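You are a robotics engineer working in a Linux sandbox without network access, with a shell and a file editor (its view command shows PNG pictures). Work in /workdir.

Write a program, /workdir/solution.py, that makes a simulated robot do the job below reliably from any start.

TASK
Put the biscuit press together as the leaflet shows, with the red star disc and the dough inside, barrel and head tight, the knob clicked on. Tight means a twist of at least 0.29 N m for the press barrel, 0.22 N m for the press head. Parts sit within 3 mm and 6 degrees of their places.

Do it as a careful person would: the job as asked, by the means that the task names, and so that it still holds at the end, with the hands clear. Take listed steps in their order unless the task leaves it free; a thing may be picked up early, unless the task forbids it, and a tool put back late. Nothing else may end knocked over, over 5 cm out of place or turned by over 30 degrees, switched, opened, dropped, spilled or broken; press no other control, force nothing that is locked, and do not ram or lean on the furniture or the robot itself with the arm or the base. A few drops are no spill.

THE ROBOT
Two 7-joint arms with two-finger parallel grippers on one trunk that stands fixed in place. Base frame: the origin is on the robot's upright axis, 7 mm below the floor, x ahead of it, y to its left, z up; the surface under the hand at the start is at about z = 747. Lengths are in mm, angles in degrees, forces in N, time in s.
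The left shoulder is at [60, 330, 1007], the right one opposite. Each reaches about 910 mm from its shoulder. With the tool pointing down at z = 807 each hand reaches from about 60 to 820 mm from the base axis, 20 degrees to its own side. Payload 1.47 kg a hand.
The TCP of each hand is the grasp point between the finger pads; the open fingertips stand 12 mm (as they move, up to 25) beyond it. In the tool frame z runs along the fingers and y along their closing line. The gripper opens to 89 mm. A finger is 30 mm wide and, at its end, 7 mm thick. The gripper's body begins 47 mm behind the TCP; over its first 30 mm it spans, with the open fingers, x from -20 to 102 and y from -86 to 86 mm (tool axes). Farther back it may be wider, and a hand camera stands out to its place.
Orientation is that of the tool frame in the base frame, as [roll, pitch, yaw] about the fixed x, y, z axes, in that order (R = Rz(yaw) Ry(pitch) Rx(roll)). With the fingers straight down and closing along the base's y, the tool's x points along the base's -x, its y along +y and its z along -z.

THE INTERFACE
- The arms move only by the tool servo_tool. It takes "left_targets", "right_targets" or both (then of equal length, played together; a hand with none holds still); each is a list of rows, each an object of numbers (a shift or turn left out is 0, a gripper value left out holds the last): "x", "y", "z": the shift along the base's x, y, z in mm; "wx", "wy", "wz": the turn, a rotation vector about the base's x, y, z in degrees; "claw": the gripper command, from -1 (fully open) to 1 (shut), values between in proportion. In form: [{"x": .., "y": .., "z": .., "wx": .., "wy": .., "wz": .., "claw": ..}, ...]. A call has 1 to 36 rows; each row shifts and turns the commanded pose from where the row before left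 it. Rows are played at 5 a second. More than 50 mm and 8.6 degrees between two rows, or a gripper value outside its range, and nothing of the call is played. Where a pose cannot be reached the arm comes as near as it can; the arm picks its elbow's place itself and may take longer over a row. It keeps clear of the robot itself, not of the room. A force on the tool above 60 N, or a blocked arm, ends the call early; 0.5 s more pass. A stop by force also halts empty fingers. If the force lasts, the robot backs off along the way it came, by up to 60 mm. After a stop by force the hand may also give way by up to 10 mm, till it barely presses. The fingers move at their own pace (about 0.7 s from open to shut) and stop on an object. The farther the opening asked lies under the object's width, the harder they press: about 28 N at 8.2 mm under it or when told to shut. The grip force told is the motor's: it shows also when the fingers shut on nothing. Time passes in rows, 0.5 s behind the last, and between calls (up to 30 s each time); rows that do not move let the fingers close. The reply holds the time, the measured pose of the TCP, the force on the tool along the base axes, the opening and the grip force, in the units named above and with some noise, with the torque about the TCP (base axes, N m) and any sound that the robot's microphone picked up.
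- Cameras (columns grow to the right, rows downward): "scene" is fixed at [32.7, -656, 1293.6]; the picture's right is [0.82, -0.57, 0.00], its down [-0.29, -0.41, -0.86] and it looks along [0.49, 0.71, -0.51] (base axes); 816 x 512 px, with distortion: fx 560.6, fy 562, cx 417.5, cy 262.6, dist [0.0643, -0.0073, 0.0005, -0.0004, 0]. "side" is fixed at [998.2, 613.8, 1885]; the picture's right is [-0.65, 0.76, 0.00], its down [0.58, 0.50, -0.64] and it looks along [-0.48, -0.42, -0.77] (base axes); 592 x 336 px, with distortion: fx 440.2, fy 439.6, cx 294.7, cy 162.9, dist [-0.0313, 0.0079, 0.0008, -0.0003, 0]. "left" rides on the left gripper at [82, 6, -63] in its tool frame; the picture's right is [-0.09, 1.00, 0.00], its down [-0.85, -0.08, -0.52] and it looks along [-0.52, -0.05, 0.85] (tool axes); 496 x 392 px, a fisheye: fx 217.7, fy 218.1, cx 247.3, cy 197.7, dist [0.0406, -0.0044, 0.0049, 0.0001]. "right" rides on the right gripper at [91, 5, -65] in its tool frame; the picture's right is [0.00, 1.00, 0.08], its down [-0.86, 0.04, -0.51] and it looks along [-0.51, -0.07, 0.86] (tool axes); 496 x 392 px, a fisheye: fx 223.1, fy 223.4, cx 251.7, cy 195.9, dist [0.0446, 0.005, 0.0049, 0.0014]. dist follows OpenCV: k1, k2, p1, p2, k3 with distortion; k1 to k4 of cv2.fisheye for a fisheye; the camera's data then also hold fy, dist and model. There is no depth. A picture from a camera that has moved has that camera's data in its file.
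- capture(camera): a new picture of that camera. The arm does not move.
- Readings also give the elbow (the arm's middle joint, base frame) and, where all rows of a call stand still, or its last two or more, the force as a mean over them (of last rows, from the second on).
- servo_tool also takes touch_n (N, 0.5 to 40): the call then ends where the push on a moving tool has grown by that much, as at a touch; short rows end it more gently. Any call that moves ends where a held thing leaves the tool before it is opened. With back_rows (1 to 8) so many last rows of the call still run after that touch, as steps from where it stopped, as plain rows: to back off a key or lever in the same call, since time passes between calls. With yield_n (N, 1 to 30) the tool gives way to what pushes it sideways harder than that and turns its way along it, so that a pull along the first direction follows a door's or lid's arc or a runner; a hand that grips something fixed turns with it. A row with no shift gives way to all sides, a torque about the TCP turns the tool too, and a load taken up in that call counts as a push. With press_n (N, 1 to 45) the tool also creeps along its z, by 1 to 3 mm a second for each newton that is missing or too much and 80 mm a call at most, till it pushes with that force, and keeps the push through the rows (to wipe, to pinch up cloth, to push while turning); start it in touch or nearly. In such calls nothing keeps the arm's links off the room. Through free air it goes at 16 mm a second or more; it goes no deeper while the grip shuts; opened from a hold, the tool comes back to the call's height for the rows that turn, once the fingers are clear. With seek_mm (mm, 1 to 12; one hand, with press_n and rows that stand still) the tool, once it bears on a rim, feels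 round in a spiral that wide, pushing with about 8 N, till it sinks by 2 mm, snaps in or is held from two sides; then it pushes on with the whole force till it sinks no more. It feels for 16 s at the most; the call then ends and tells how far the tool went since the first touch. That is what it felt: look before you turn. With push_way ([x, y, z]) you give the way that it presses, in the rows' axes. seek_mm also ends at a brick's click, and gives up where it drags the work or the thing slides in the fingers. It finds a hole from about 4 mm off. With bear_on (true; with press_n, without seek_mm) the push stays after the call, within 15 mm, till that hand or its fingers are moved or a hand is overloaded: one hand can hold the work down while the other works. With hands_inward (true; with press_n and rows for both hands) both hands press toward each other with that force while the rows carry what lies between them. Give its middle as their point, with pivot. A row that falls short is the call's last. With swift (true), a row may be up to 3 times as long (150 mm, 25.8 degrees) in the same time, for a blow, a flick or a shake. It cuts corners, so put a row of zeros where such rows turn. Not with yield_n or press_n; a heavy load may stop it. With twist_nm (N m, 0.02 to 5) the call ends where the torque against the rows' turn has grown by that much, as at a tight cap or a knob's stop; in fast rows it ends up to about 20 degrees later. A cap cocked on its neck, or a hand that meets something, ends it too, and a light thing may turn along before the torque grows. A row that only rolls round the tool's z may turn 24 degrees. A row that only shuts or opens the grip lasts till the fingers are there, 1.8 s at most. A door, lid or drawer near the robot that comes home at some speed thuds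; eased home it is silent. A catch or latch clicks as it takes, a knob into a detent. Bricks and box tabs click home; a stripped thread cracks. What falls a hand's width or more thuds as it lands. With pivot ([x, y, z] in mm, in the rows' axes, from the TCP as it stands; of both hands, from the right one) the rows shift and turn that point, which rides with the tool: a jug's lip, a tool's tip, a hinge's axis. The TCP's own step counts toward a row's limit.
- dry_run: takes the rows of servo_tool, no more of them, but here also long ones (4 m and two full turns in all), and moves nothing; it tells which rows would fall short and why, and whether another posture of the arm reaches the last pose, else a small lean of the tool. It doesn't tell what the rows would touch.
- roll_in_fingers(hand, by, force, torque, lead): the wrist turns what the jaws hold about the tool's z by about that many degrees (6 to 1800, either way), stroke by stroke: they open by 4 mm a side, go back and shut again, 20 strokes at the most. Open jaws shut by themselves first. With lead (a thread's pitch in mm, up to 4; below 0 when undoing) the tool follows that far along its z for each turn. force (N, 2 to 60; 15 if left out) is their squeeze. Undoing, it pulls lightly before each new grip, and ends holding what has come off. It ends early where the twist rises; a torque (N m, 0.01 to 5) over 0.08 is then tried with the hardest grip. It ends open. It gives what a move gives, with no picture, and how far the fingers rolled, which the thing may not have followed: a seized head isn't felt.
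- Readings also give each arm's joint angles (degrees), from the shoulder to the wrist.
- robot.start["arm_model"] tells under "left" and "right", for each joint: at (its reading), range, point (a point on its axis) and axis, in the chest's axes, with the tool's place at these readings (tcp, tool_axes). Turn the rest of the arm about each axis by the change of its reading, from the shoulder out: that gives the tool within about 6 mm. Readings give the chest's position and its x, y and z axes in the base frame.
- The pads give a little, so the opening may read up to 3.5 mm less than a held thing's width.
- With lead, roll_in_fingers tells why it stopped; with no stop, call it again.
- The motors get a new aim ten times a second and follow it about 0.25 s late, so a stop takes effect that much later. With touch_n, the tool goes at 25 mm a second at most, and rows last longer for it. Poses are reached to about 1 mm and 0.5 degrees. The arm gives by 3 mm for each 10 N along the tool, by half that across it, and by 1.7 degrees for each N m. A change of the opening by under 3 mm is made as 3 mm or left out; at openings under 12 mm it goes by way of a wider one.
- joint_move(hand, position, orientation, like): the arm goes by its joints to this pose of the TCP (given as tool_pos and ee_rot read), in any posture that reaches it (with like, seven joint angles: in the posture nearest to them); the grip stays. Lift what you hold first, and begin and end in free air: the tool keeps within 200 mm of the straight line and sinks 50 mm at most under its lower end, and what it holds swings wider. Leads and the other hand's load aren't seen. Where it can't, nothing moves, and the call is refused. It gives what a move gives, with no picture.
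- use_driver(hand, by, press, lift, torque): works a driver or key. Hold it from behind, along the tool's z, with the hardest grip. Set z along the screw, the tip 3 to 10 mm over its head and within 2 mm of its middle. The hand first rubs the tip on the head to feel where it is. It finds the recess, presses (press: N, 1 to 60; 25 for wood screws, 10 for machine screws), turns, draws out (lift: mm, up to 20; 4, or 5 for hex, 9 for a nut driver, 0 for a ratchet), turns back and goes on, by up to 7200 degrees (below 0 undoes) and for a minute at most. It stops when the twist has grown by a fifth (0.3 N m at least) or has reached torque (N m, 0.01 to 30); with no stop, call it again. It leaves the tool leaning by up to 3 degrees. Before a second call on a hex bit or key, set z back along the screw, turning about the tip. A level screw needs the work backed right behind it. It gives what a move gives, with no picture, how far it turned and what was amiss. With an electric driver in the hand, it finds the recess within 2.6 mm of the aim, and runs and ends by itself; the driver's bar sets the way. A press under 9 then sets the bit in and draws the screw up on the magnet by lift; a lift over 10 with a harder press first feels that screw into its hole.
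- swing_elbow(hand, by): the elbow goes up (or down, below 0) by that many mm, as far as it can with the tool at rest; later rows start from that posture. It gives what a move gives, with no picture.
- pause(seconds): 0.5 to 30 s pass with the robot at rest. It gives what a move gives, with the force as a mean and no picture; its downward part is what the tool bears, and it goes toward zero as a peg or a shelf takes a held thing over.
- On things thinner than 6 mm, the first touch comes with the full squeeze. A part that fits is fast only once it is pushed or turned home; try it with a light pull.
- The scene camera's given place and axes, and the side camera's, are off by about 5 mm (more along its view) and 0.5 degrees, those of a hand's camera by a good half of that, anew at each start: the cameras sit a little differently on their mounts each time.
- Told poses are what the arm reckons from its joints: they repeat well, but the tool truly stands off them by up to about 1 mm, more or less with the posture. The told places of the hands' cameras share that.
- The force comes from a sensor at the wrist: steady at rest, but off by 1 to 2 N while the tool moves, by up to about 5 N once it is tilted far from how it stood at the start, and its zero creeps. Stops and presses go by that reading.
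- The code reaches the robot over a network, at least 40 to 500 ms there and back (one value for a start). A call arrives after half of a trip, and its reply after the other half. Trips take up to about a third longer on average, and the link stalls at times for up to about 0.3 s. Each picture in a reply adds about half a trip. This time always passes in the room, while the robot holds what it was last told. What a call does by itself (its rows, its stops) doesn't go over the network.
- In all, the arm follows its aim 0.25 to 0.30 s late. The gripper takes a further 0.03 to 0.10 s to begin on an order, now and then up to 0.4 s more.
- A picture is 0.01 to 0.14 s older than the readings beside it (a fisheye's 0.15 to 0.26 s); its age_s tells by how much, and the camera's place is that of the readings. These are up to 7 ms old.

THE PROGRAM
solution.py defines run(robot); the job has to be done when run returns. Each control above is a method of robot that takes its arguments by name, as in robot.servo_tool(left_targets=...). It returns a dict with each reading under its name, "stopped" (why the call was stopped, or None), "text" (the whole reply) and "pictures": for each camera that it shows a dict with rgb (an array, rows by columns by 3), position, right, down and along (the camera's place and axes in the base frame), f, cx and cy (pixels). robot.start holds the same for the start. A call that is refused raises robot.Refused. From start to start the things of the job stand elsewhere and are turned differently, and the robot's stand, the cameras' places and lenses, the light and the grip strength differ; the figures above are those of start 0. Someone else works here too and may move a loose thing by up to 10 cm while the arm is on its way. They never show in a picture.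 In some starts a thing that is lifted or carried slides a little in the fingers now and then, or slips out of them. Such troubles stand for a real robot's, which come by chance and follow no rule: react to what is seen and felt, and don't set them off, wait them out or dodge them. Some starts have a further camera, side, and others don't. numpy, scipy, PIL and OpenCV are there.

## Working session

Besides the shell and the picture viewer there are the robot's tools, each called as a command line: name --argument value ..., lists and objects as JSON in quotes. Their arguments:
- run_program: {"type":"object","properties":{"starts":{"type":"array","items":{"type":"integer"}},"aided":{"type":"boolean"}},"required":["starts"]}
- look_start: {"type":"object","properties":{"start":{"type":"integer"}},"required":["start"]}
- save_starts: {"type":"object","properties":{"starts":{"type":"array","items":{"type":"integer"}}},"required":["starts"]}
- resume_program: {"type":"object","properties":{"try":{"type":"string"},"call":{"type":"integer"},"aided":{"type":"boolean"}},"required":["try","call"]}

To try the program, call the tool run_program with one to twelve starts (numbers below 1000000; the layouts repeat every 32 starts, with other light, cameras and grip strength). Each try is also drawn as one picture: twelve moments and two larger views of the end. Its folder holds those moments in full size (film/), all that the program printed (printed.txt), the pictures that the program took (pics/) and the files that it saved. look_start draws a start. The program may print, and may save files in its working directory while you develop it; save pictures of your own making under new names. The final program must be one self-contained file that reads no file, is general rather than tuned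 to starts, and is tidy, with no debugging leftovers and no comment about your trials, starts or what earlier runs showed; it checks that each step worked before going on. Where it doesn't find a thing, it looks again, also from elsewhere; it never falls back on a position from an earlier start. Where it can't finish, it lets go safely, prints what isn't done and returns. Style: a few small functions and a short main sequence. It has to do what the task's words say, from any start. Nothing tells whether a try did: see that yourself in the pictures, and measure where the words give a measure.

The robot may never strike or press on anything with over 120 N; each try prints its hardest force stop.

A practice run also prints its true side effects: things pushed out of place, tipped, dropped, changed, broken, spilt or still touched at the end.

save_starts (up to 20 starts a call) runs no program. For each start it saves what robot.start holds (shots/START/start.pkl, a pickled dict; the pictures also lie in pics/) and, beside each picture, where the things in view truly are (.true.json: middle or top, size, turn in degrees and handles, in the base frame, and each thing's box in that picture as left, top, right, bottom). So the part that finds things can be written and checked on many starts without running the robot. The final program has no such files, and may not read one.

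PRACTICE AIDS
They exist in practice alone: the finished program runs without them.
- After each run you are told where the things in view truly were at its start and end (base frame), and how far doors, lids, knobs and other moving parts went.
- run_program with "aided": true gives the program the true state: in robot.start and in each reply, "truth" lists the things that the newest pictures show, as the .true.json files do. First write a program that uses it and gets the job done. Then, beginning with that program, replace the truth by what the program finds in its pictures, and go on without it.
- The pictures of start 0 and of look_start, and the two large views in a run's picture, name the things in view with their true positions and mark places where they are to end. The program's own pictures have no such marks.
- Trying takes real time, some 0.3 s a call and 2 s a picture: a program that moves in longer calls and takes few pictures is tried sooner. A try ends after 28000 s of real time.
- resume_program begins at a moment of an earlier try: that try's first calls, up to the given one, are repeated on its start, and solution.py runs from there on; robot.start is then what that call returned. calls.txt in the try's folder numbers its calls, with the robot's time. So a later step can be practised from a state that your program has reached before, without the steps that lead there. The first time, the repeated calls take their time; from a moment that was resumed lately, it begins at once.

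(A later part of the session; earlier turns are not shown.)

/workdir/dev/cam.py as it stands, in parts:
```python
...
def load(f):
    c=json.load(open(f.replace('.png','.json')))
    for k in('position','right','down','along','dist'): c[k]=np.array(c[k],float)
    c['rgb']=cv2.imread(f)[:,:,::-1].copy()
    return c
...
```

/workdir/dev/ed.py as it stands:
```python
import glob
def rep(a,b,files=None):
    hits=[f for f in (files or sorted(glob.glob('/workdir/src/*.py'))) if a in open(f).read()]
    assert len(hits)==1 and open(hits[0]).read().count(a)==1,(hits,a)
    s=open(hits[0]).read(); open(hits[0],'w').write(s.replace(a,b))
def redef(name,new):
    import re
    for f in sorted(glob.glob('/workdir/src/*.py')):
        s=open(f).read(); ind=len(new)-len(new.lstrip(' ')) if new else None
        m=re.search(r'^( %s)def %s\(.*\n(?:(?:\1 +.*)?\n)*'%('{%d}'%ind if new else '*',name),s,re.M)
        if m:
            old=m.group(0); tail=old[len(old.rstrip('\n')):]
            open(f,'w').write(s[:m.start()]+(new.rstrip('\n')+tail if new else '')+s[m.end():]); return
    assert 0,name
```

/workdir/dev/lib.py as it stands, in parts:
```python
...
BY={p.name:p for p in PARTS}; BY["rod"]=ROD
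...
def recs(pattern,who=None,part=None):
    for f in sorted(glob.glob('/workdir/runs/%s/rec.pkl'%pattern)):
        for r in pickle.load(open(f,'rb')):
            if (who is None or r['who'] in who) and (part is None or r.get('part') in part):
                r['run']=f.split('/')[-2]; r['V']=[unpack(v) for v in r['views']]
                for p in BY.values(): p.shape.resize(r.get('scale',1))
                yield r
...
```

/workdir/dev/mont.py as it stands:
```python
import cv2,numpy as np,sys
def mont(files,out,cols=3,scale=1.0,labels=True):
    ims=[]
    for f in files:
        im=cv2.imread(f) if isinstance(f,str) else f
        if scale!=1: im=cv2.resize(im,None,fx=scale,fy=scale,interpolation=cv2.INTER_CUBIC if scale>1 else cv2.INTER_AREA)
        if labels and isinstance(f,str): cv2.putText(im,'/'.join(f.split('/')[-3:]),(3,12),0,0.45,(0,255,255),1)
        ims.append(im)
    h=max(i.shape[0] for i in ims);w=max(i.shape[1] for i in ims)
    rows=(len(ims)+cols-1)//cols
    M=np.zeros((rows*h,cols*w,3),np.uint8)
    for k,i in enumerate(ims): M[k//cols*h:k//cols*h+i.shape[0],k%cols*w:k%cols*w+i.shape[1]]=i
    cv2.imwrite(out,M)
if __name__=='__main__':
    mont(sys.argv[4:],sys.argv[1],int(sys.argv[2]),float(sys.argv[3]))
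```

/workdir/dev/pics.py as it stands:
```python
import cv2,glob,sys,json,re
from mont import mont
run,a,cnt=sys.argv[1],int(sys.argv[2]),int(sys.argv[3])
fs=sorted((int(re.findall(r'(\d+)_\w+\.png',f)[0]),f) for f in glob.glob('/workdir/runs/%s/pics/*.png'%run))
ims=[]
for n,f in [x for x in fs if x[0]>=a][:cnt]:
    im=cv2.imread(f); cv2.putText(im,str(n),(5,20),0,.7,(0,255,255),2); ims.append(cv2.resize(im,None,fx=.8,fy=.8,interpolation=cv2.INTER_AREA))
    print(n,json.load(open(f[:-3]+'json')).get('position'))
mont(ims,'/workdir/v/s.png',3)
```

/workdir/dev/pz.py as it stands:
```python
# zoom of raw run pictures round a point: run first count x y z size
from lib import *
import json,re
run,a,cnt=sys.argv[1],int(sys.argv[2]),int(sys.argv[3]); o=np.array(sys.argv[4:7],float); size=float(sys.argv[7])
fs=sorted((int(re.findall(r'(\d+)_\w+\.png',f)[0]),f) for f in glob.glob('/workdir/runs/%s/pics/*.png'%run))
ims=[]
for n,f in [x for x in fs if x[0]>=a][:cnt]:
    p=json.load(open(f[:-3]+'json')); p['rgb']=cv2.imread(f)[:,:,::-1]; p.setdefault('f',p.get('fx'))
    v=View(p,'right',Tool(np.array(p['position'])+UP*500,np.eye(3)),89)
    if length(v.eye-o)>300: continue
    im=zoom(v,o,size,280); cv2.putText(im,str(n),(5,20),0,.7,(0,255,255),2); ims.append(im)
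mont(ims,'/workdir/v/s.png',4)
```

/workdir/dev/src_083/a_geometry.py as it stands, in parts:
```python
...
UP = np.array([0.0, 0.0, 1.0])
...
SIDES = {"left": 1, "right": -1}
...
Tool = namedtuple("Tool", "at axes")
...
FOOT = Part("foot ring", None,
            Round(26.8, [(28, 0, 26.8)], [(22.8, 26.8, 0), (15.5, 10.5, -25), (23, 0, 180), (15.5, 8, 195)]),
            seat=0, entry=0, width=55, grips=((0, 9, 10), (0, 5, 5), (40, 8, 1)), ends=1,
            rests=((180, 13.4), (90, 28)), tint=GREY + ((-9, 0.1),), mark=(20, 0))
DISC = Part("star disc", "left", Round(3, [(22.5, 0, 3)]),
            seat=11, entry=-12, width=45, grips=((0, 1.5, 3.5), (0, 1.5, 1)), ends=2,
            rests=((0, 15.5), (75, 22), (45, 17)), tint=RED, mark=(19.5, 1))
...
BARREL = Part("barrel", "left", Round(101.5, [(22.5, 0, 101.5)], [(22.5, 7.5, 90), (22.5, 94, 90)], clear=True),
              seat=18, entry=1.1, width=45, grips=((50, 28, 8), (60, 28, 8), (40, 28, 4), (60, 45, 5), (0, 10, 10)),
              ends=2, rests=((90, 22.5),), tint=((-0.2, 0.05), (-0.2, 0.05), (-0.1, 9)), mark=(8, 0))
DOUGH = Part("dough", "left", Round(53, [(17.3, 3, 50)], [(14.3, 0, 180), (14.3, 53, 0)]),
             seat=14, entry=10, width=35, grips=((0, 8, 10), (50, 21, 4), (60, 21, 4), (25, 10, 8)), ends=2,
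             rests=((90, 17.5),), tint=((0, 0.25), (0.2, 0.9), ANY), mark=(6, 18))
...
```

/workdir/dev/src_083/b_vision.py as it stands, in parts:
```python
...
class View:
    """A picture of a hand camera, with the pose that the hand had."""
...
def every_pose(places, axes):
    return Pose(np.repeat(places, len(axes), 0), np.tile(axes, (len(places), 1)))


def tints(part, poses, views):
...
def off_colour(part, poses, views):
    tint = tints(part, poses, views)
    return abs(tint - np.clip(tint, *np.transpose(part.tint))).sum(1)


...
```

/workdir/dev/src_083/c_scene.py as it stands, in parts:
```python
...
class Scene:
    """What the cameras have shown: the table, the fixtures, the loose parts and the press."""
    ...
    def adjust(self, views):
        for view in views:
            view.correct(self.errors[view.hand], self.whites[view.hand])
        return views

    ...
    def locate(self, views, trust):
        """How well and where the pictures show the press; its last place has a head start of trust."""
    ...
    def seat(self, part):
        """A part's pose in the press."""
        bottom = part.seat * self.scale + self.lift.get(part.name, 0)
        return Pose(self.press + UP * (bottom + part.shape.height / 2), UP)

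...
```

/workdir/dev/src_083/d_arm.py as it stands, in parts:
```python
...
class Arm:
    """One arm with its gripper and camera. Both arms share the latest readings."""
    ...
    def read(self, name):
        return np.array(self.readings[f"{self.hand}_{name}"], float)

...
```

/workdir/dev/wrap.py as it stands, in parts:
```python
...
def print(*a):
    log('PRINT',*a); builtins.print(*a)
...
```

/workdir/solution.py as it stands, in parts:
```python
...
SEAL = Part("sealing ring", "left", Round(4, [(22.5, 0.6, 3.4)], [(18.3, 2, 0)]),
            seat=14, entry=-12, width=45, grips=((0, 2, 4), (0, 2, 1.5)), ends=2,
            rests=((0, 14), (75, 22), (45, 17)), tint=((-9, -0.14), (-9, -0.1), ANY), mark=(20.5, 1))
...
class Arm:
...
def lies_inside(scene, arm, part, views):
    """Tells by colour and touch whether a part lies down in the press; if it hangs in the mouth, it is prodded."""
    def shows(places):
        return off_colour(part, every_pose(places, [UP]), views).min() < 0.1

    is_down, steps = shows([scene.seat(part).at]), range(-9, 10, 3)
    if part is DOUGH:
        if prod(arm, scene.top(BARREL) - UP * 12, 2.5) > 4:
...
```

run_program --starts '[193,194,195,196,197,198,199,200]'

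```text
start 193: the program ran to its end; ended at 1209 s after 704 calls; force stops 1, the hardest at 60 N; side effects: none; picture: runs/083_start193/film.png
truly, at the start (base frame, mm): press foot ring middle [342.0, 7.0, 757.0], turned 102.0 degrees; star disc middle [348.0, 348.0, 774.0], turned 89.0 degrees; sealing ring middle [423.0, 300.0, 772.0], turned -63.0 degrees; dough log middle [493.0, 408.0, 785.0], turned 8.0 degrees; plunger middle [446.0, -152.0, 794.0], turned 179.0 degrees; stop collar middle [326.0, -323.0, 767.0], turned -93.0 degrees; press barrel middle [540.0, 319.0, 781.0], turned 75.0 degrees; press head middle [516.0, -382.0, 768.0], turned -145.0 degrees; plunger knob middle [325.0, -249.0, 773.0], turned 32.0 degrees; disc stand middle [432.0, 348.0, 758.0], turned -90.0 degrees; diamond disc middle [345.0, 291.0, 774.0], turned -90.0 degrees; flower disc middle [345.0, 404.0, 774.0], turned -90.0 degrees; plunger stand middle [426.0, -313.0, 756.0], turned -95.0 degrees; biscuit press leaflet middle [739.0, -30.0, 877.0], turned -79.0 degrees
truly, at the end (base frame, mm): press foot ring middle [336.0, 2.0, 757.0], turned 98.0 degrees; star disc middle [336.0, 3.0, 757.0], turned 67.0 degrees; sealing ring middle [336.0, 3.0, 760.0], turned -76.0 degrees; dough log middle [336.0, 2.0, 784.0], turned 9.0 degrees; plunger middle [336.0, 3.0, 860.0], turned -178.0 degrees; stop collar middle [335.0, 3.0, 875.0], turned -75.0 degrees; press barrel middle [336.0, 2.0, 812.0], turned 129.0 degrees; press head middle [336.0, 2.0, 859.0], turned -96.0 degrees; plunger knob middle [336.0, 3.0, 914.0], turned 31.0 degrees; flower disc middle [345.0, 404.0, 774.0], turned -90.0 degrees; diamond disc middle [345.0, 291.0,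 774.0], turned -90.0 degrees; disc stand middle [432.0, 348.0, 758.0], turned -90.0 degrees; plunger stand middle [426.0, -313.0, 756.0], turned -95.0 degrees
look at the star disc: it lay askew
The barrel took a twist of 0.60 N m.
The head took a twist of 0.36 N m.
The press is put together.

start 194: the program ran to its end; ended at 1997 s after 1320 calls; force stops 0; side effects: none; picture: runs/083_start194/film.png
truly, at the start (base frame, mm): press foot ring middle [482.0, 7.0, 758.0], turned 56.0 degrees; star disc middle [284.0, 335.0, 773.0], turned 63.0 degrees; sealing ring middle [360.0, 285.0, 772.0], turned 103.0 degrees; dough log middle [384.0, 148.0, 771.0], turned -137.0 degrees; plunger middle [547.0, -324.0, 813.0], turned 106.0 degrees; stop collar middle [457.0, -430.0, 752.0], turned -70.0 degrees; press barrel middle [472.0, 402.0, 782.0], turned -158.0 degrees; press head middle [462.0, -307.0, 769.0], turned 132.0 degrees; plunger knob middle [366.0, -206.0, 759.0], turned -39.0 degrees; diamond disc middle [278.0, 278.0, 773.0], turned -95.0 degrees; disc stand middle [366.0, 328.0, 758.0], turned -95.0 degrees; flower disc middle [288.0, 392.0, 773.0], turned -95.0 degrees; biscuit press leaflet middle [702.0, -42.0, 877.0], turned -94.0 degrees; plunger stand middle [418.0, -323.0, 757.0], turned -71.0 degrees
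truly, at the end (base frame, mm): press foot ring middle [487.0, 3.0, 758.0], turned 56.0 degrees; star disc middle [488.0, 4.0, 758.0], turned 54.0 degrees; sealing ring middle [487.0, 3.0, 761.0], turned 86.0 degrees; dough log middle [384.0, 148.0, 771.0], turned -137.0 degrees; plunger middle [547.0, -324.0, 813.0], turned 106.0 degrees; stop collar middle [457.0, -430.0, 752.0], turned -70.0 degrees; press barrel middle [1030.0, 445.0, 752.0], turned 180.0 degrees; press head middle [462.0, -307.0, 769.0], turned 132.0 degrees; plunger knob middle [366.0, -206.0, 759.0], turned -39.0 degrees; flower disc middle [288.0, 392.0, 773.0], turned -95.0 degrees; disc stand middle [366.0, 328.0, 758.0], turned -95.0 degrees; plunger stand middle [418.0, -323.0, 757.0], turned -71.0 degrees; diamond disc middle [278.0, 278.0, 773.0], turned -95.0 degrees
look at the star disc: it lay askew
the barrel: it slipped from the fingers
set the barrel on: it was not in its place
set the barrel on: it was not where it had been
set the barrel on: it was not where it had been
set the barrel on: it was not where it had been
set the barrel on: it was not where it had been
set the barrel on: it was not where it had been
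set the barrel on: it was not where it had been
set the barrel on: it was not where it had been
set the barrel on: it was not where it had been
set the barrel on: it was not where it had been
set the barrel on: it was not where it had been
set the barrel on: it was not where it had been
set the barrel on: it was not where it had been
set the barrel on: it was not where it had been
Stopped, as 14 attempts failed. Not done: screw the barrel on, put the dough in, put the plunger in, screw the head on, put the collar on, click the knob on, check the press.

start 195: the program ran to its end; ended at 1454 s after 864 calls; force stops 0; side effects: none; picture: runs/083_start195/film.png
truly, at the start (base frame, mm): press foot ring middle [677.0, 10.0, 747.0], turned 2.0 degrees; star disc middle [517.0, 354.0, 764.0], turned -124.0 degrees; sealing ring middle [571.0, 278.0, 763.0], turned -111.0 degrees; dough log middle [572.0, 372.0, 775.0], turned 15.0 degrees; plunger middle [785.0, -184.0, 746.0], turned 70.0 degrees; stop collar middle [433.0, -298.0, 741.0], turned -68.0 degrees; press barrel middle [719.0, 429.0, 756.0], turned -41.0 degrees; press head middle [578.0, -294.0, 742.0], turned -42.0 degrees; plunger knob middle [512.0, -170.0, 762.0], turned -100.0 degrees; diamond disc middle [491.0, 299.0, 764.0], turned -111.0 degrees; flower disc middle [534.0, 409.0, 764.0], turned -111.0 degrees; plunger stand middle [576.0, -158.0, 746.0], turned -91.0 degrees; disc stand middle [594.0, 322.0, 749.0], turned -111.0 degrees
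truly, at the end (base frame, mm): press foot ring middle [530.0, -11.0, 747.0], turned -24.0 degrees; star disc middle [530.0, -11.0, 747.0], turned -115.0 degrees; sealing ring middle [529.0, -11.0, 750.0], turned -126.0 degrees; dough log middle [528.0, -11.0, 773.0], turned 9.0 degrees; plunger middle [529.0, -11.0, 848.0], turned -132.0 degrees; stop collar middle [530.0, -11.0, 862.0], turned -71.0 degrees; press barrel middle [530.0, -11.0, 800.0], turned 150.0 degrees; press head middle [530.0, -11.0, 846.0], turned 5.0 degrees; plunger knob middle [529.0, -11.0, 900.0], turned -100.0 degrees; diamond disc middle [491.0, 299.0, 764.0], turned -111.0 degrees; flower disc middle [534.0, 409.0, 764.0], turned -111.0 degrees; disc stand middle [594.0, 322.0, 749.0], turned -111.0 degrees; plunger stand middle [576.0, -158.0, 746.0], turned -91.0 degrees
stand the foot ring up: it was not in its place
set the barrel on: it did not fit that way
The barrel took a twist of 0.58 N m.
the plunger: it slipped from the fingers
put the plunger in: it was not in its place
the plunger: it slipped from the fingers
put the plunger in: it was not in its place
The head took a twist of 0.36 N m.
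The press is put together.

start 196: the program ran to its end; ended at 1298 s after 781 calls; force stops 0; side effects: none; picture: runs/083_start196/film.png
truly, at the start (base frame, mm): press foot ring middle [463.0, 168.0, 759.0], turned -94.0 degrees; star disc middle [318.0, 374.0, 776.0], turned 64.0 degrees; sealing ring middle [406.0, 326.0, 774.0], turned -100.0 degrees; dough log middle [572.0, 278.0, 773.0], turned -72.0 degrees; plunger middle [545.0, -180.0, 813.0], turned -115.0 degrees; stop collar middle [547.0, -67.0, 754.0], turned 37.0 degrees; press barrel middle [365.0, 504.0, 777.0], turned 97.0 degrees; press head middle [329.0, -276.0, 766.0], turned 28.0 degrees; plunger knob middle [482.0, -161.0, 776.0], turned -92.0 degrees; flower disc middle [318.0, 430.0, 776.0], turned -88.0 degrees; plunger stand middle [469.0, -217.0, 759.0], turned -89.0 degrees; diamond disc middle [323.0, 316.0, 776.0], turned -88.0 degrees; disc stand middle [405.0, 377.0, 760.0], turned -88.0 degrees; biscuit press leaflet middle [748.0, 47.0, 879.0], turned -92.0 degrees
truly, at the end (base frame, mm): press foot ring middle [442.0, -21.0, 759.0], turned -97.0 degrees; star disc middle [442.0, -21.0, 759.0], turned 45.0 degrees; sealing ring middle [442.0, -20.0, 762.0], turned -120.0 degrees; dough log middle [443.0, -20.0, 787.0], turned -73.0 degrees; plunger middle [442.0, -21.0, 865.0], turned -156.0 degrees; stop collar middle [442.0, -22.0, 880.0], turned 36.0 degrees; press barrel middle [442.0, -21.0, 815.0], turned 88.0 degrees; press head middle [442.0, -21.0, 864.0], turned -60.0 degrees; plunger knob middle [442.0, -21.0, 920.0], turned -92.0 degrees; flower disc middle [319.0, 430.0, 776.0], turned -88.0 degrees; diamond disc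 middle [323.0, 316.0, 776.0], turned -88.0 degrees; disc stand middle [405.0, 377.0, 760.0], turned -88.0 degrees; plunger stand middle [469.0, -217.0, 759.0], turned -89.0 degrees
the sealing ring: it slipped from the fingers
put the sealing ring in: it was not in its place
set the barrel on: it did not fit that way
The barrel took a twist of 0.47 N m.
The head took a twist of 0.36 N m.
The press is put together.

start 197: the program ran to its end; ended at 1117 s after 713 calls; force stops 0; side effects: none; picture: runs/083_start197/film.png
truly, at the start (base frame, mm): press foot ring middle [402.0, 42.0, 754.0], turned -135.0 degrees; star disc middle [455.0, 481.0, 772.0], turned 71.0 degrees; sealing ring middle [521.0, 412.0, 770.0], turned 69.0 degrees; dough log middle [547.0, 532.0, 784.0], turned 130.0 degrees; plunger middle [596.0, -117.0, 793.0], turned 41.0 degrees; stop collar middle [400.0, -269.0, 764.0], turned 106.0 degrees; press barrel middle [574.0, 252.0, 764.0], turned -169.0 degrees; press head middle [338.0, -314.0, 765.0], turned 17.0 degrees; plunger knob middle [492.0, -282.0, 771.0], turned -88.0 degrees; plunger stand middle [457.0, -237.0, 753.0], turned -79.0 degrees; diamond disc middle [435.0, 428.0, 772.0], turned -109.0 degrees; biscuit press leaflet middle [790.0, 27.0, 873.0], turned -93.0 degrees; disc stand middle [537.0, 454.0, 755.0], turned -109.0 degrees
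truly, at the end (base frame, mm): press foot ring middle [407.0, 38.0, 754.0], turned -140.0 degrees; star disc middle [406.0, 37.0, 754.0], turned 39.0 degrees; sealing ring middle [408.0, 37.0, 757.0], turned 58.0 degrees; dough log middle [408.0, 37.0, 782.0], turned 130.0 degrees; plunger middle [407.0, 39.0, 862.0], turned 40.0 degrees; stop collar middle [407.0, 38.0, 877.0], turned 108.0 degrees; press barrel middle [407.0, 38.0, 811.0], turned -87.0 degrees; press head middle [407.0, 38.0, 860.0], turned -93.0 degrees; plunger knob middle [407.0, 39.0, 918.0], turned -88.0 degrees; diamond disc middle [435.0, 428.0, 772.0], turned -109.0 degrees; flower disc middle [472.0, 537.0, 772.0], turned -109.0 degrees; plunger stand middle [457.0, -237.0, 753.0], turned -79.0 degrees; disc stand middle [537.0, 454.0, 755.0], turned -109.0 degrees
set the barrel on: it was not where it had been
The barrel took a twist of 0.45 N m.
The head took a twist of 0.40 N m.
The press is put together.

start 198: the program ran to its end; ended at 1320 s after 693 calls; force stops 0; side effects: none; picture: runs/083_start198/film.png
truly, at the start (base frame, mm): press foot ring middle [487.0, 99.0, 745.0], turned -173.0 degrees; star disc middle [392.0, 395.0, 762.0], turned 87.0 degrees; sealing ring middle [484.0, 346.0, 761.0], turned 74.0 degrees; dough log middle [397.0, 253.0, 757.0], turned 68.0 degrees; plunger middle [384.0, -336.0, 781.0], turned -152.0 degrees; stop collar middle [276.0, -188.0, 739.0], turned -143.0 degrees; press barrel middle [518.0, 439.0, 769.0], turned -133.0 degrees; press head middle [535.0, -229.0, 755.0], turned 147.0 degrees; plunger knob middle [580.0, -113.0, 745.0], turned 9.0 degrees; diamond disc middle [397.0, 339.0, 762.0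], turned -90.0 degrees; disc stand middle [486.0, 396.0, 746.0], turned -90.0 degrees; flower disc middle [396.0, 451.0, 762.0], turned -90.0 degrees; plunger stand middle [443.0, -210.0, 744.0], turned -103.0 degrees; biscuit press leaflet middle [735.0, 176.0, 864.0], turned -95.0 degrees
truly, at the end (base frame, mm): press foot ring middle [433.0, -15.0, 745.0], turned -172.0 degrees; dough log middle [433.0, -15.0, 771.0], turned 60.0 degrees; plunger middle [434.0, -15.0, 847.0], turned -150.0 degrees; stop collar middle [434.0, -16.0, 861.0], turned -165.0 degrees; press barrel middle [433.0, -15.0, 798.0], turned 24.0 degrees; press head middle [433.0, -15.0, 845.0], turned 49.0 degrees; plunger knob middle [434.0, -15.0, 900.0], turned 39.0 degrees; diamond disc middle [397.0, 339.0, 762.0], turned -90.0 degrees; flower disc middle [396.0, 451.0, 762.0], turned -90.0 degrees; disc stand middle [486.0, 396.0, 746.0], turned -90.0 degrees; plunger stand middle [443.0, -210.0, 744.0], turned -103.0 degrees
The barrel took a twist of 0.47 N m.
The head took a twist of 0.35 N m.
The press is put together.

start 199: the program ran to its end; ended at 1342 s after 712 calls; force stops 0; side effects: none; picture: runs/083_start199/film.png
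truly, at the start (base frame, mm): press foot ring middle [566.0, -28.0, 757.0], turned -1.0 degrees; star disc middle [405.0, 265.0, 775.0], turned -112.0 degrees; sealing ring middle [484.0, 212.0, 774.0], turned 97.0 degrees; dough log middle [527.0, 124.0, 770.0], turned 60.0 degrees; plunger middle [293.0, -232.0, 794.0], turned -93.0 degrees; stop collar middle [482.0, -250.0, 767.0], turned 78.0 degrees; press barrel middle [602.0, 376.0, 775.0], turned 32.0 degrees; press head middle [317.0, -431.0, 753.0], turned -119.0 degrees; plunger knob middle [538.0, -274.0, 773.0], turned -111.0 degrees; plunger stand middle [449.0, -291.0, 756.0], turned -83.0 degrees; diamond disc middle [396.0, 210.0, 775.0], turned -94.0 degrees; flower disc middle [404.0, 323.0, 775.0], turned -94.0 degrees; disc stand middle [488.0, 261.0, 759.0], turned -94.0 degrees; biscuit press leaflet middle [762.0, -166.0, 877.0], turned -88.0 degrees
truly, at the end (base frame, mm): press foot ring middle [432.0, 2.0, 757.0], turned -1.0 degrees; star disc middle [431.0, 2.0, 757.0], turned -117.0 degrees; sealing ring middle [431.0, 2.0, 760.0], turned 83.0 degrees; dough log middle [432.0, 3.0, 784.0], turned 64.0 degrees; plunger middle [432.0, 3.0, 859.0], turned -93.0 degrees; stop collar middle [432.0, 3.0, 873.0], turned 63.0 degrees; press barrel middle [432.0, 2.0, 811.0], turned 178.0 degrees; press head middle [432.0, 2.0, 858.0], turned -4.0 degrees; plunger knob middle [432.0, 3.0, 912.0], turned -111.0 degrees; flower disc middle [404.0, 323.0, 775.0], turned -94.0 degrees; plunger stand middle [449.0, -291.0, 756.0], turned -83.0 degrees; diamond disc middle [396.0, 210.0, 775.0], turned -94.0 degrees; disc stand middle [488.0, 261.0, 759.0], turned -94.0 degrees
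set the barrel on: it was not where it had been
The barrel took a twist of 0.44 N m.
The head took a twist of 0.35 N m.
The press is put together.

start 200: the program ran to its end; ended at 2122 s after 1394 calls; force stops 0; side effects: none; picture: runs/083_start200/film.png
truly, at the start (base frame, mm): press foot ring middle [500.0, -90.0, 762.0], turned 153.0 degrees; star disc middle [542.0, 228.0, 778.0], turned -94.0 degrees; sealing ring middle [633.0, 186.0, 777.0], turned -85.0 degrees; dough log middle [477.0, 168.0, 775.0], turned 126.0 degrees; plunger middle [476.0, -303.0, 814.0], turned 51.0 degrees; stop collar middle [581.0, -348.0, 771.0], turned 95.0 degrees; press barrel middle [743.0, 238.0, 786.0], turned -118.0 degrees; press head middle [473.0, -361.0, 772.0], turned 70.0 degrees; plunger knob middle [569.0, -515.0, 762.0], turned 78.0 degrees; diamond disc middle [550.0, 168.0, 778.0], turned -85.0 degrees; flower disc middle [538.0, 286.0, 778.0], turned -85.0 degrees; disc stand middle [633.0, 236.0, 762.0], turned -85.0 degrees; plunger stand middle [577.0, -310.0, 761.0], turned -106.0 degrees
truly, at the end (base frame, mm): press foot ring middle [548.0, -2.0, 762.0], turned 153.0 degrees; star disc middle [548.0, -2.0, 761.0], turned -111.0 degrees; sealing ring middle [548.0, -2.0, 764.0], turned -98.0 degrees; dough log middle [548.0, -2.0, 789.0], turned 104.0 degrees; plunger middle [476.0, -303.0, 814.0], turned 51.0 degrees; stop collar middle [581.0, -348.0, 771.0], turned 95.0 degrees; press barrel middle [548.0, -2.0, 817.0], turned 36.0 degrees; press head middle [473.0, -361.0, 772.0], turned 70.0 degrees; plunger knob middle [569.0, -515.0, 762.0], turned 78.0 degrees; flower disc middle [538.0, 286.0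, 778.0], turned -85.0 degrees; plunger stand middle [577.0, -310.0, 761.0], turned -106.0 degrees; diamond disc middle [550.0, 169.0, 778.0], turned -85.0 degrees; disc stand middle [633.0, 236.0, 762.0], turned -85.0 degrees
screw the barrel on: the fingers did not get round it
screw the barrel on: the fingers did not get round it
The barrel took a twist of 0.47 N m.
put the dough in: it was not in its place
put the dough in: there was no room to take it
put the dough in: there was no room to take it
put the dough in: there was no room to take it
put the dough in: there was no room to take it
put the dough in: there was no room to take it
put the dough in: there was no room to take it
put the dough in: there was no room to take it
put the dough in: there was no room to take it
put the dough in: there was no room to take it
put the dough in: there was no room to take it
put the dough in: there was no room to take it
put the dough in: there was no room to take it
put the dough in: there was no room to take it
Stopped, as 14 attempts failed. Not done: put the dough in, put the plunger in, screw the head on, put the collar on, click the knob on, check the press.
```

```bash
cd /workdir; python3 - <<'EOF'
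import glob,re,json
for run,a,b in (('083_start200',190,440),('083_start194',190,290)):
    fs=sorted((int(re.findall(r'(\d+)_\w+\.png',f)[0]),f) for f in glob.glob('/workdir/runs/%s/pics/*.png'%run))
    print(' | '.join('%d%s %s'%(n,f.split('_')[-1][0],' '.join(str(round(x)) for x in json.load(open(f[:-3]+'json'))['position'])) for n,f in fs if a<n<b))
EOF
grep -h "colour dough" runs/0[5-8]*/log.txt | sed 's/.*oc \([0-9.]*\) \[\(.*\)\] err.*/\1 \2/' | python3 -c "
import sys,numpy as np
a=np.loadtxt(sys.stdin); print(len(a)); print(np.percentile(a,[0,2,10,50,90,98,100],axis=0).T); print(a[a[:,0]>0.02].tolist())"
```

```text
191l 489 18 950 | 203l 639 238 964 | 206l 692 334 964 | 212l 714 254 941 | 219l 595 124 880 | 222l 486 125 880 | 226l 543 124 856 | 243l 514 105 1009 | 247l 619 75 1010 | 254l 493 195 881 | 258l 398 140 881 | 261l 463 134 803 | 277l 493 194 880 | 280l 398 138 880 | 284l 463 134 802 | 300l 494 192 880 | 303l 398 138 880 | 306l 463 135 802 | 314r 586 -98 1012 | 317r 647 -6 1012 | 320r 618 -53 978 | 397r 513 -101 1006 | 400r 620 -73 1005 | 409l 472 252 974 | 412l 556 180 972 | 419l 475 260 920 | 427l 514 100 1021 | 430l 621 71 1021 | 433l 567 85 1016
192l 568 75 888 | 197l 515 91 883 | 205l 439 18 946 | 209l 544 -9 947 | 220l 467 297 959 | 223l 567 342 960 | 228l 491 374 938 | 240l 464 106 1007 | 243l 569 77 1007 | 249l 545 285 979 | 253l 438 314 979 | 258l 513 169 979 | 262l 542 275 979 | 267l 456 461 1053 | 270l 505 221 1053 | 273l 631 275 1052 | 276l 495 39 1053 | 280l 445 328 1052 | 283l 608 289 1124 | 286l 602 49 1144 | 289l 609 371 1131
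109
[[   0.        0.        0.        0.        0.        0.7344    1.07  ]
 [   2.        5.        8.       12.       17.2      72.56     87.    ]
 [ -25.      -12.       21.8      29.       38.       43.68     47.    ]
 [-149.     -134.52    -57.4     -37.      -13.6      -3.48     -3.    ]]
[[0.76, 65.0, -16.0, -132.0], [1.07, 87.0, -25.0, -121.0], [0.6, 74.0, 9.0, -149.0], [0.04, 14.0, 16.0, -10.0], [1.0, 83.0, -21.0, -135.0], [0.46, 62.0, 12.0, -143.0]]
```

```bash
cd /workdir/dev && python3 pz.py 083_start200 438 2 548 -2 807 90 && cp ../v/s.png ../v/a.png && python3 pz.py 083_start200 261 1 548 -2 775 130 && cp ../v/s.png ../v/b.png && python3 pics.py 083_start194 223 3 && python3 - <<'EOF'
import cv2,numpy as np
a,b,c=[cv2.imread('/workdir/v/%s.png'%n) for n in 'abs']
a=np.c_['1',a[:,:560],b[:,:280]] if 0 else np.hstack([a[:,:560],b[:,:280]])
a=cv2.copyMakeBorder(a,0,0,0,c.shape[1]-a.shape[1],0)
cv2.imwrite('/workdir/v/s.png',np.r_[a,c])
EOF
sed -n '214,232p' ../runs/083_start194/calls.txt | tr '\n' ';'
```

```text
223 [567.2, 342.2, 960.2]
228 [491.1, 373.6, 937.6]
240 [464.1, 106.1, 1007.1]
214 365.2 s servo_tool;215 366.3 s pause;216 366.4 s capture;217 368.4 s servo_tool;218 369.9 s servo_tool;219 370.9 s pause;220 371.0 s capture;221 372.7 s servo_tool;222 375.2 s joint_move;223 376.9 s servo_tool;224 377.9 s pause;225 378.0 s capture;226 380.1 s servo_tool;227 381.2 s pause;228 381.3 s capture;229 384.5 s servo_tool;230 386.9 s servo_tool;231 389.4 s joint_move;232 390.5 s pause;
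```

View /workdir/v/s.png

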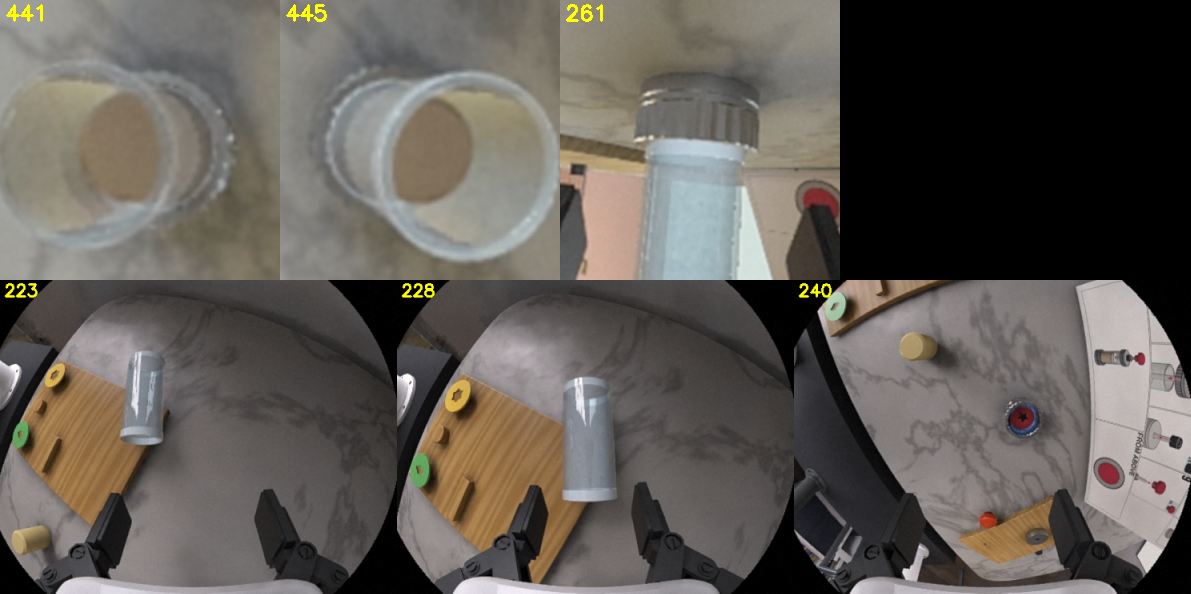

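save_starts --starts '[200]'

```text
shots/200: start.pkl, pics/000_scene.true.json, pics/000_right.true.json, pics/000_left.true.json, pics/000_side.true.json
```

```bash
cd /workdir/dev && cat > t37.py <<'EOF'
from lib import *
import collections
np.set_printoptions(precision=2)
O=collections.defaultdict(list)
for r in recs(sys.argv[1],['colour']):
    p=BY[r['part']]; at=r['guess'][0]; V=r['V']; P=every_pose([at],[UP]); oc=off_colour(p,P,V)[0]
    if p is DOUGH:
        d=every_pose([np.r_[at[:2],r['table']+12.5]],[UP])
        O['dough',oc<0.1].append([tints(DISC._replace(mark=(k,1)),d,V)[0,0] for k in(10,14)])
    else: O[p.name,oc<0.1].append(tints(p,P,V)[0,:2])
for k,v in O.items(): print(k,len(v),np.percentile(v,[0,5,50,95,100],axis=0).T.tolist().__repr__() if 0 else np.percentile(v,[0,5,50,95,100],axis=0).T.round(2).tolist())
EOF
(python3 t37.py '0[56]*' > /tmp/a.txt 2>&1 & python3 t37.py '0[78]*' > /tmp/b.txt 2>&1; wait; cat /tmp/a.txt /tmp/b.txt)
```

```text
('star disc', np.True_) 72 [[0.75, 0.77, 0.96, 1.18, 1.46], [-0.48, -0.31, 0.04, 0.51, 0.7]]
('sealing ring', np.True_) 71 [[-0.52, -0.5, -0.38, -0.28, -0.23], [-0.48, -0.42, -0.31, -0.24, -0.21]]
('dough', np.True_) 66 [[-0.1, -0.06, 0.01, 0.06, 0.09], [-0.1, -0.05, 0.02, 0.08, 0.1]]
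('star disc', np.False_) 2 [[-0.03, -0.02, 0.13, 0.27, 0.29], [-0.03, -0.02, 0.13, 0.28, 0.29]]
('dough', np.False_) 4 [[-0.04, -0.03, 0.02, 0.23, 0.27], [-0.05, -0.04, 0.01, 0.21, 0.24]]
('sealing ring', np.False_) 6 [[0.18, 0.35, 1.03, 1.06, 1.06], [-0.35, -0.2, 0.28, 0.29, 0.3]]
('star disc', np.True_) 50 [[0.58, 0.72, 0.98, 1.19, 1.27], [-0.3, -0.27, -0.01, 0.38, 0.85]]
('sealing ring', np.True_) 45 [[-0.62, -0.57, -0.41, -0.27, -0.07], [-0.45, -0.41, -0.31, -0.22, -0.19]]
('dough', np.True_) 38 [[-0.04, -0.03, 0.03, 0.07, 0.09], [-0.06, -0.03, 0.03, 0.08, 0.11]]
('dough', np.False_) 1 [[0.01, 0.01, 0.01, 0.01, 0.01], [-0.02, -0.02, -0.02, -0.02, -0.02]]
('sealing ring', np.False_) 1 [[0.97, 0.97, 0.97, 0.97, 0.97], [-0.16, -0.16, -0.16, -0.16, -0.16]]
('star disc', np.False_) 2 [[0.07, 0.08, 0.2, 0.32, 0.33], [0.08, 0.14, 0.64, 1.14, 1.19]]
```

```bash
cd /workdir/dev && cat >> lib.py <<'EOF'
def raw_scene(run):
    """Scene of a plain run (needs save_starts of its start) and a loader of its pictures"""
    import json
    g=globals(); exec(''.join(open('/workdir/src/%s.py'%n).read() for n in('c_scene','d_arm')),g)
    class R: start=pickle.load(open('/workdir/shots/%s/start.pkl'%run.split('start')[1],'rb'))
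    A={h:Arm(R,h,dict(R.start)) for h in SIDES}; ax=lambda p:np.array([p[k] for k in('right','down','along')],float)
    def load(n):
        f=glob.glob('/workdir/runs/%s/pics/%03d_*.png'%(run,n))[0]; hand=f.split('_')[-1][:-4]
        ref=R.start['pictures'][hand]; p=json.load(open(f[:-3]+'json')); p['rgb']=cv2.imread(f)[:,:,::-1]; M=ax(p).T@ax(ref); t=A[hand].tool
        return View(p,hand,Tool(M@(t.at-ref['position'])+p['position'],M@t.axes),89)
    ns=sorted({int(os.path.basename(f).split('_')[0]) for f in glob.glob('/workdir/runs/%s/pics/*.png'%run)})[1:17]
    S=Scene([load(n) for n in ns])
    return S,A,lambda *ns:S.adjust([load(n) for n in ns])
EOF
cat > t38.py <<'EOF'
from lib import *
np.set_printoptions(precision=2)
S,A,L=raw_scene('083_start200'); print(S.table,S.scale,S.whites,S.errors,A['left'].lens)
S.press=np.array([548,-2,S.table]); P=every_pose([S.seat(DOUGH).at],[UP]); V=L(441,445)
print(tints(DOUGH,P,V),off_colour(DOUGH,P,V))
print(tints(DOUGH,every_pose([[477,168,775.]],[UP]),L(409,412)))
S.built=[FOOT,BARREL]
for ns in (243,247),(254,258),(261,),(277,280),(284,),(300,303),(306,),(314,317): print(ns,S.locate(L(*ns),0.05))
EOF
python3 t38.py; awk '$1>236 && $1<300 {printf "%s:%s%s ", $1,$2,substr($4,1,1)}' ../runs/083_start200/calls.txt
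```

```text
747.3791961789351 0.99 {'left': array([ 0.09,  0.  , -0.22], dtype=float32), 'right': array([ 0.  ,  0.  , -0.12], dtype=float32)} {'left': array([ 3.62,  0.14,  3.3 , -0.22, -0.01, -0.29]), 'right': array([-3.14, -1.27,  6.87, -0.08,  0.12, -0.18])} [ 89.6  -4.1 -67.1]
[[ 0.08  0.03 -0.33]] [0.17]
[[ 0.05  0.05 -0.07]]
(243, 247) (np.float64(0.4642099027642189), array([547.68,  -1.07, 747.38]))
(254, 258) (np.float64(0.4365193813516095), array([547.24,  -2.36, 747.38]))
(261,) (np.float64(0.3979410888993943), array([547.83,  -2.23, 747.38]))
(277, 280) (np.float64(0.44348533444503707), array([547.34,  -2.29, 747.38]))
(284,) (np.float64(0.38534510668283456), array([551.61, -11.57, 747.38]))
(300, 303) (np.float64(0.455481556334652), array([546.84,  -2.1 , 747.38]))
(306,) (np.float64(0.40534911535361745), array([548.04,  -1.99, 747.38]))
(314, 317) (np.float64(0.5103654089983323), array([547.86,  -2.67, 747.38]))
237:398.4s 238:399.9s 239:402.8j 240:404.5s 241:405.6p 242:405.8c 243:407.9s 244:409.0p 245:409.2c 246:411.3s 247:412.5p 248:412.6c 249:414.1s 250:415.4s 251:416.8s 252:418.3s 253:419.9s 254:421.4s 255:423.6s 256:425.2s 257:428.2j 258:429.4s 259:430.9s 260:433.9j 261:436.3s 262:437.4p 263:437.6c 264:439.7s 265:440.8p 266:440.9c 267:443.3s 268:444.4p 269:444.5c 270:449.8s 271:451.2s 272:452.7s 273:455.8j 274:458.2s 275:459.3p 276:459.4c 277:461.6s 278:462.7p 279:462.9c 280:465.0s 281:466.1p 282:466.3c 283:467.9s 284:470.6s 285:472.0s 286:473.9s 287:475.6s 288:477.4s 289:479.3s 290:481.1s 291:482.8s 292:484.7s 293:486.4s 294:487.6s 295:489.5s 296:491.1s 297:492.9s 298:494.7s 299:496.4s 
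```

```bash
cd /workdir && cat > dev/p27.py <<'EOF'
from ed import *
rep('''    def shows(places):
        return off_colour(part, every_pose(places, [UP]), views).min() < 0.1

    is_down, steps = shows([scene.seat(part).at]), range(-9, 10, 3)
''','''    def shows(places, leeway=0.1):
        return off_colour(part, every_pose(places, [UP]), views).min() < leeway

    # The ring and the dough only have to be told from the red disc under them.
    is_down, steps = shows([scene.seat(part).at], {DISC: 0.1, SEAL: 0.15, DOUGH: 0.3}[part]), range(-9, 10, 3)
''')
EOF
cd dev && python3 p27.py; cd .. && cat src/*.py > solution.py && python3 -c "import solution" && diff solution.py dev/final_083.py; cp solution.py dev/final_084.py
```

```text
1022,1023c1022,1023
<     def shows(places, leeway=0.1):
<         return off_colour(part, every_pose(places, [UP]), views).min() < leeway
---
>     def shows(places):
>         return off_colour(part, every_pose(places, [UP]), views).min() < 0.1
1025,1026c1025
<     # The ring and the dough only have to be told from the red disc under them.
<     is_down, steps = shows([scene.seat(part).at], {DISC: 0.1, SEAL: 0.15, DOUGH: 0.3}[part]), range(-9, 10, 3)
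---
>     is_down, steps = shows([scene.seat(part).at]), range(-9, 10, 3)
```

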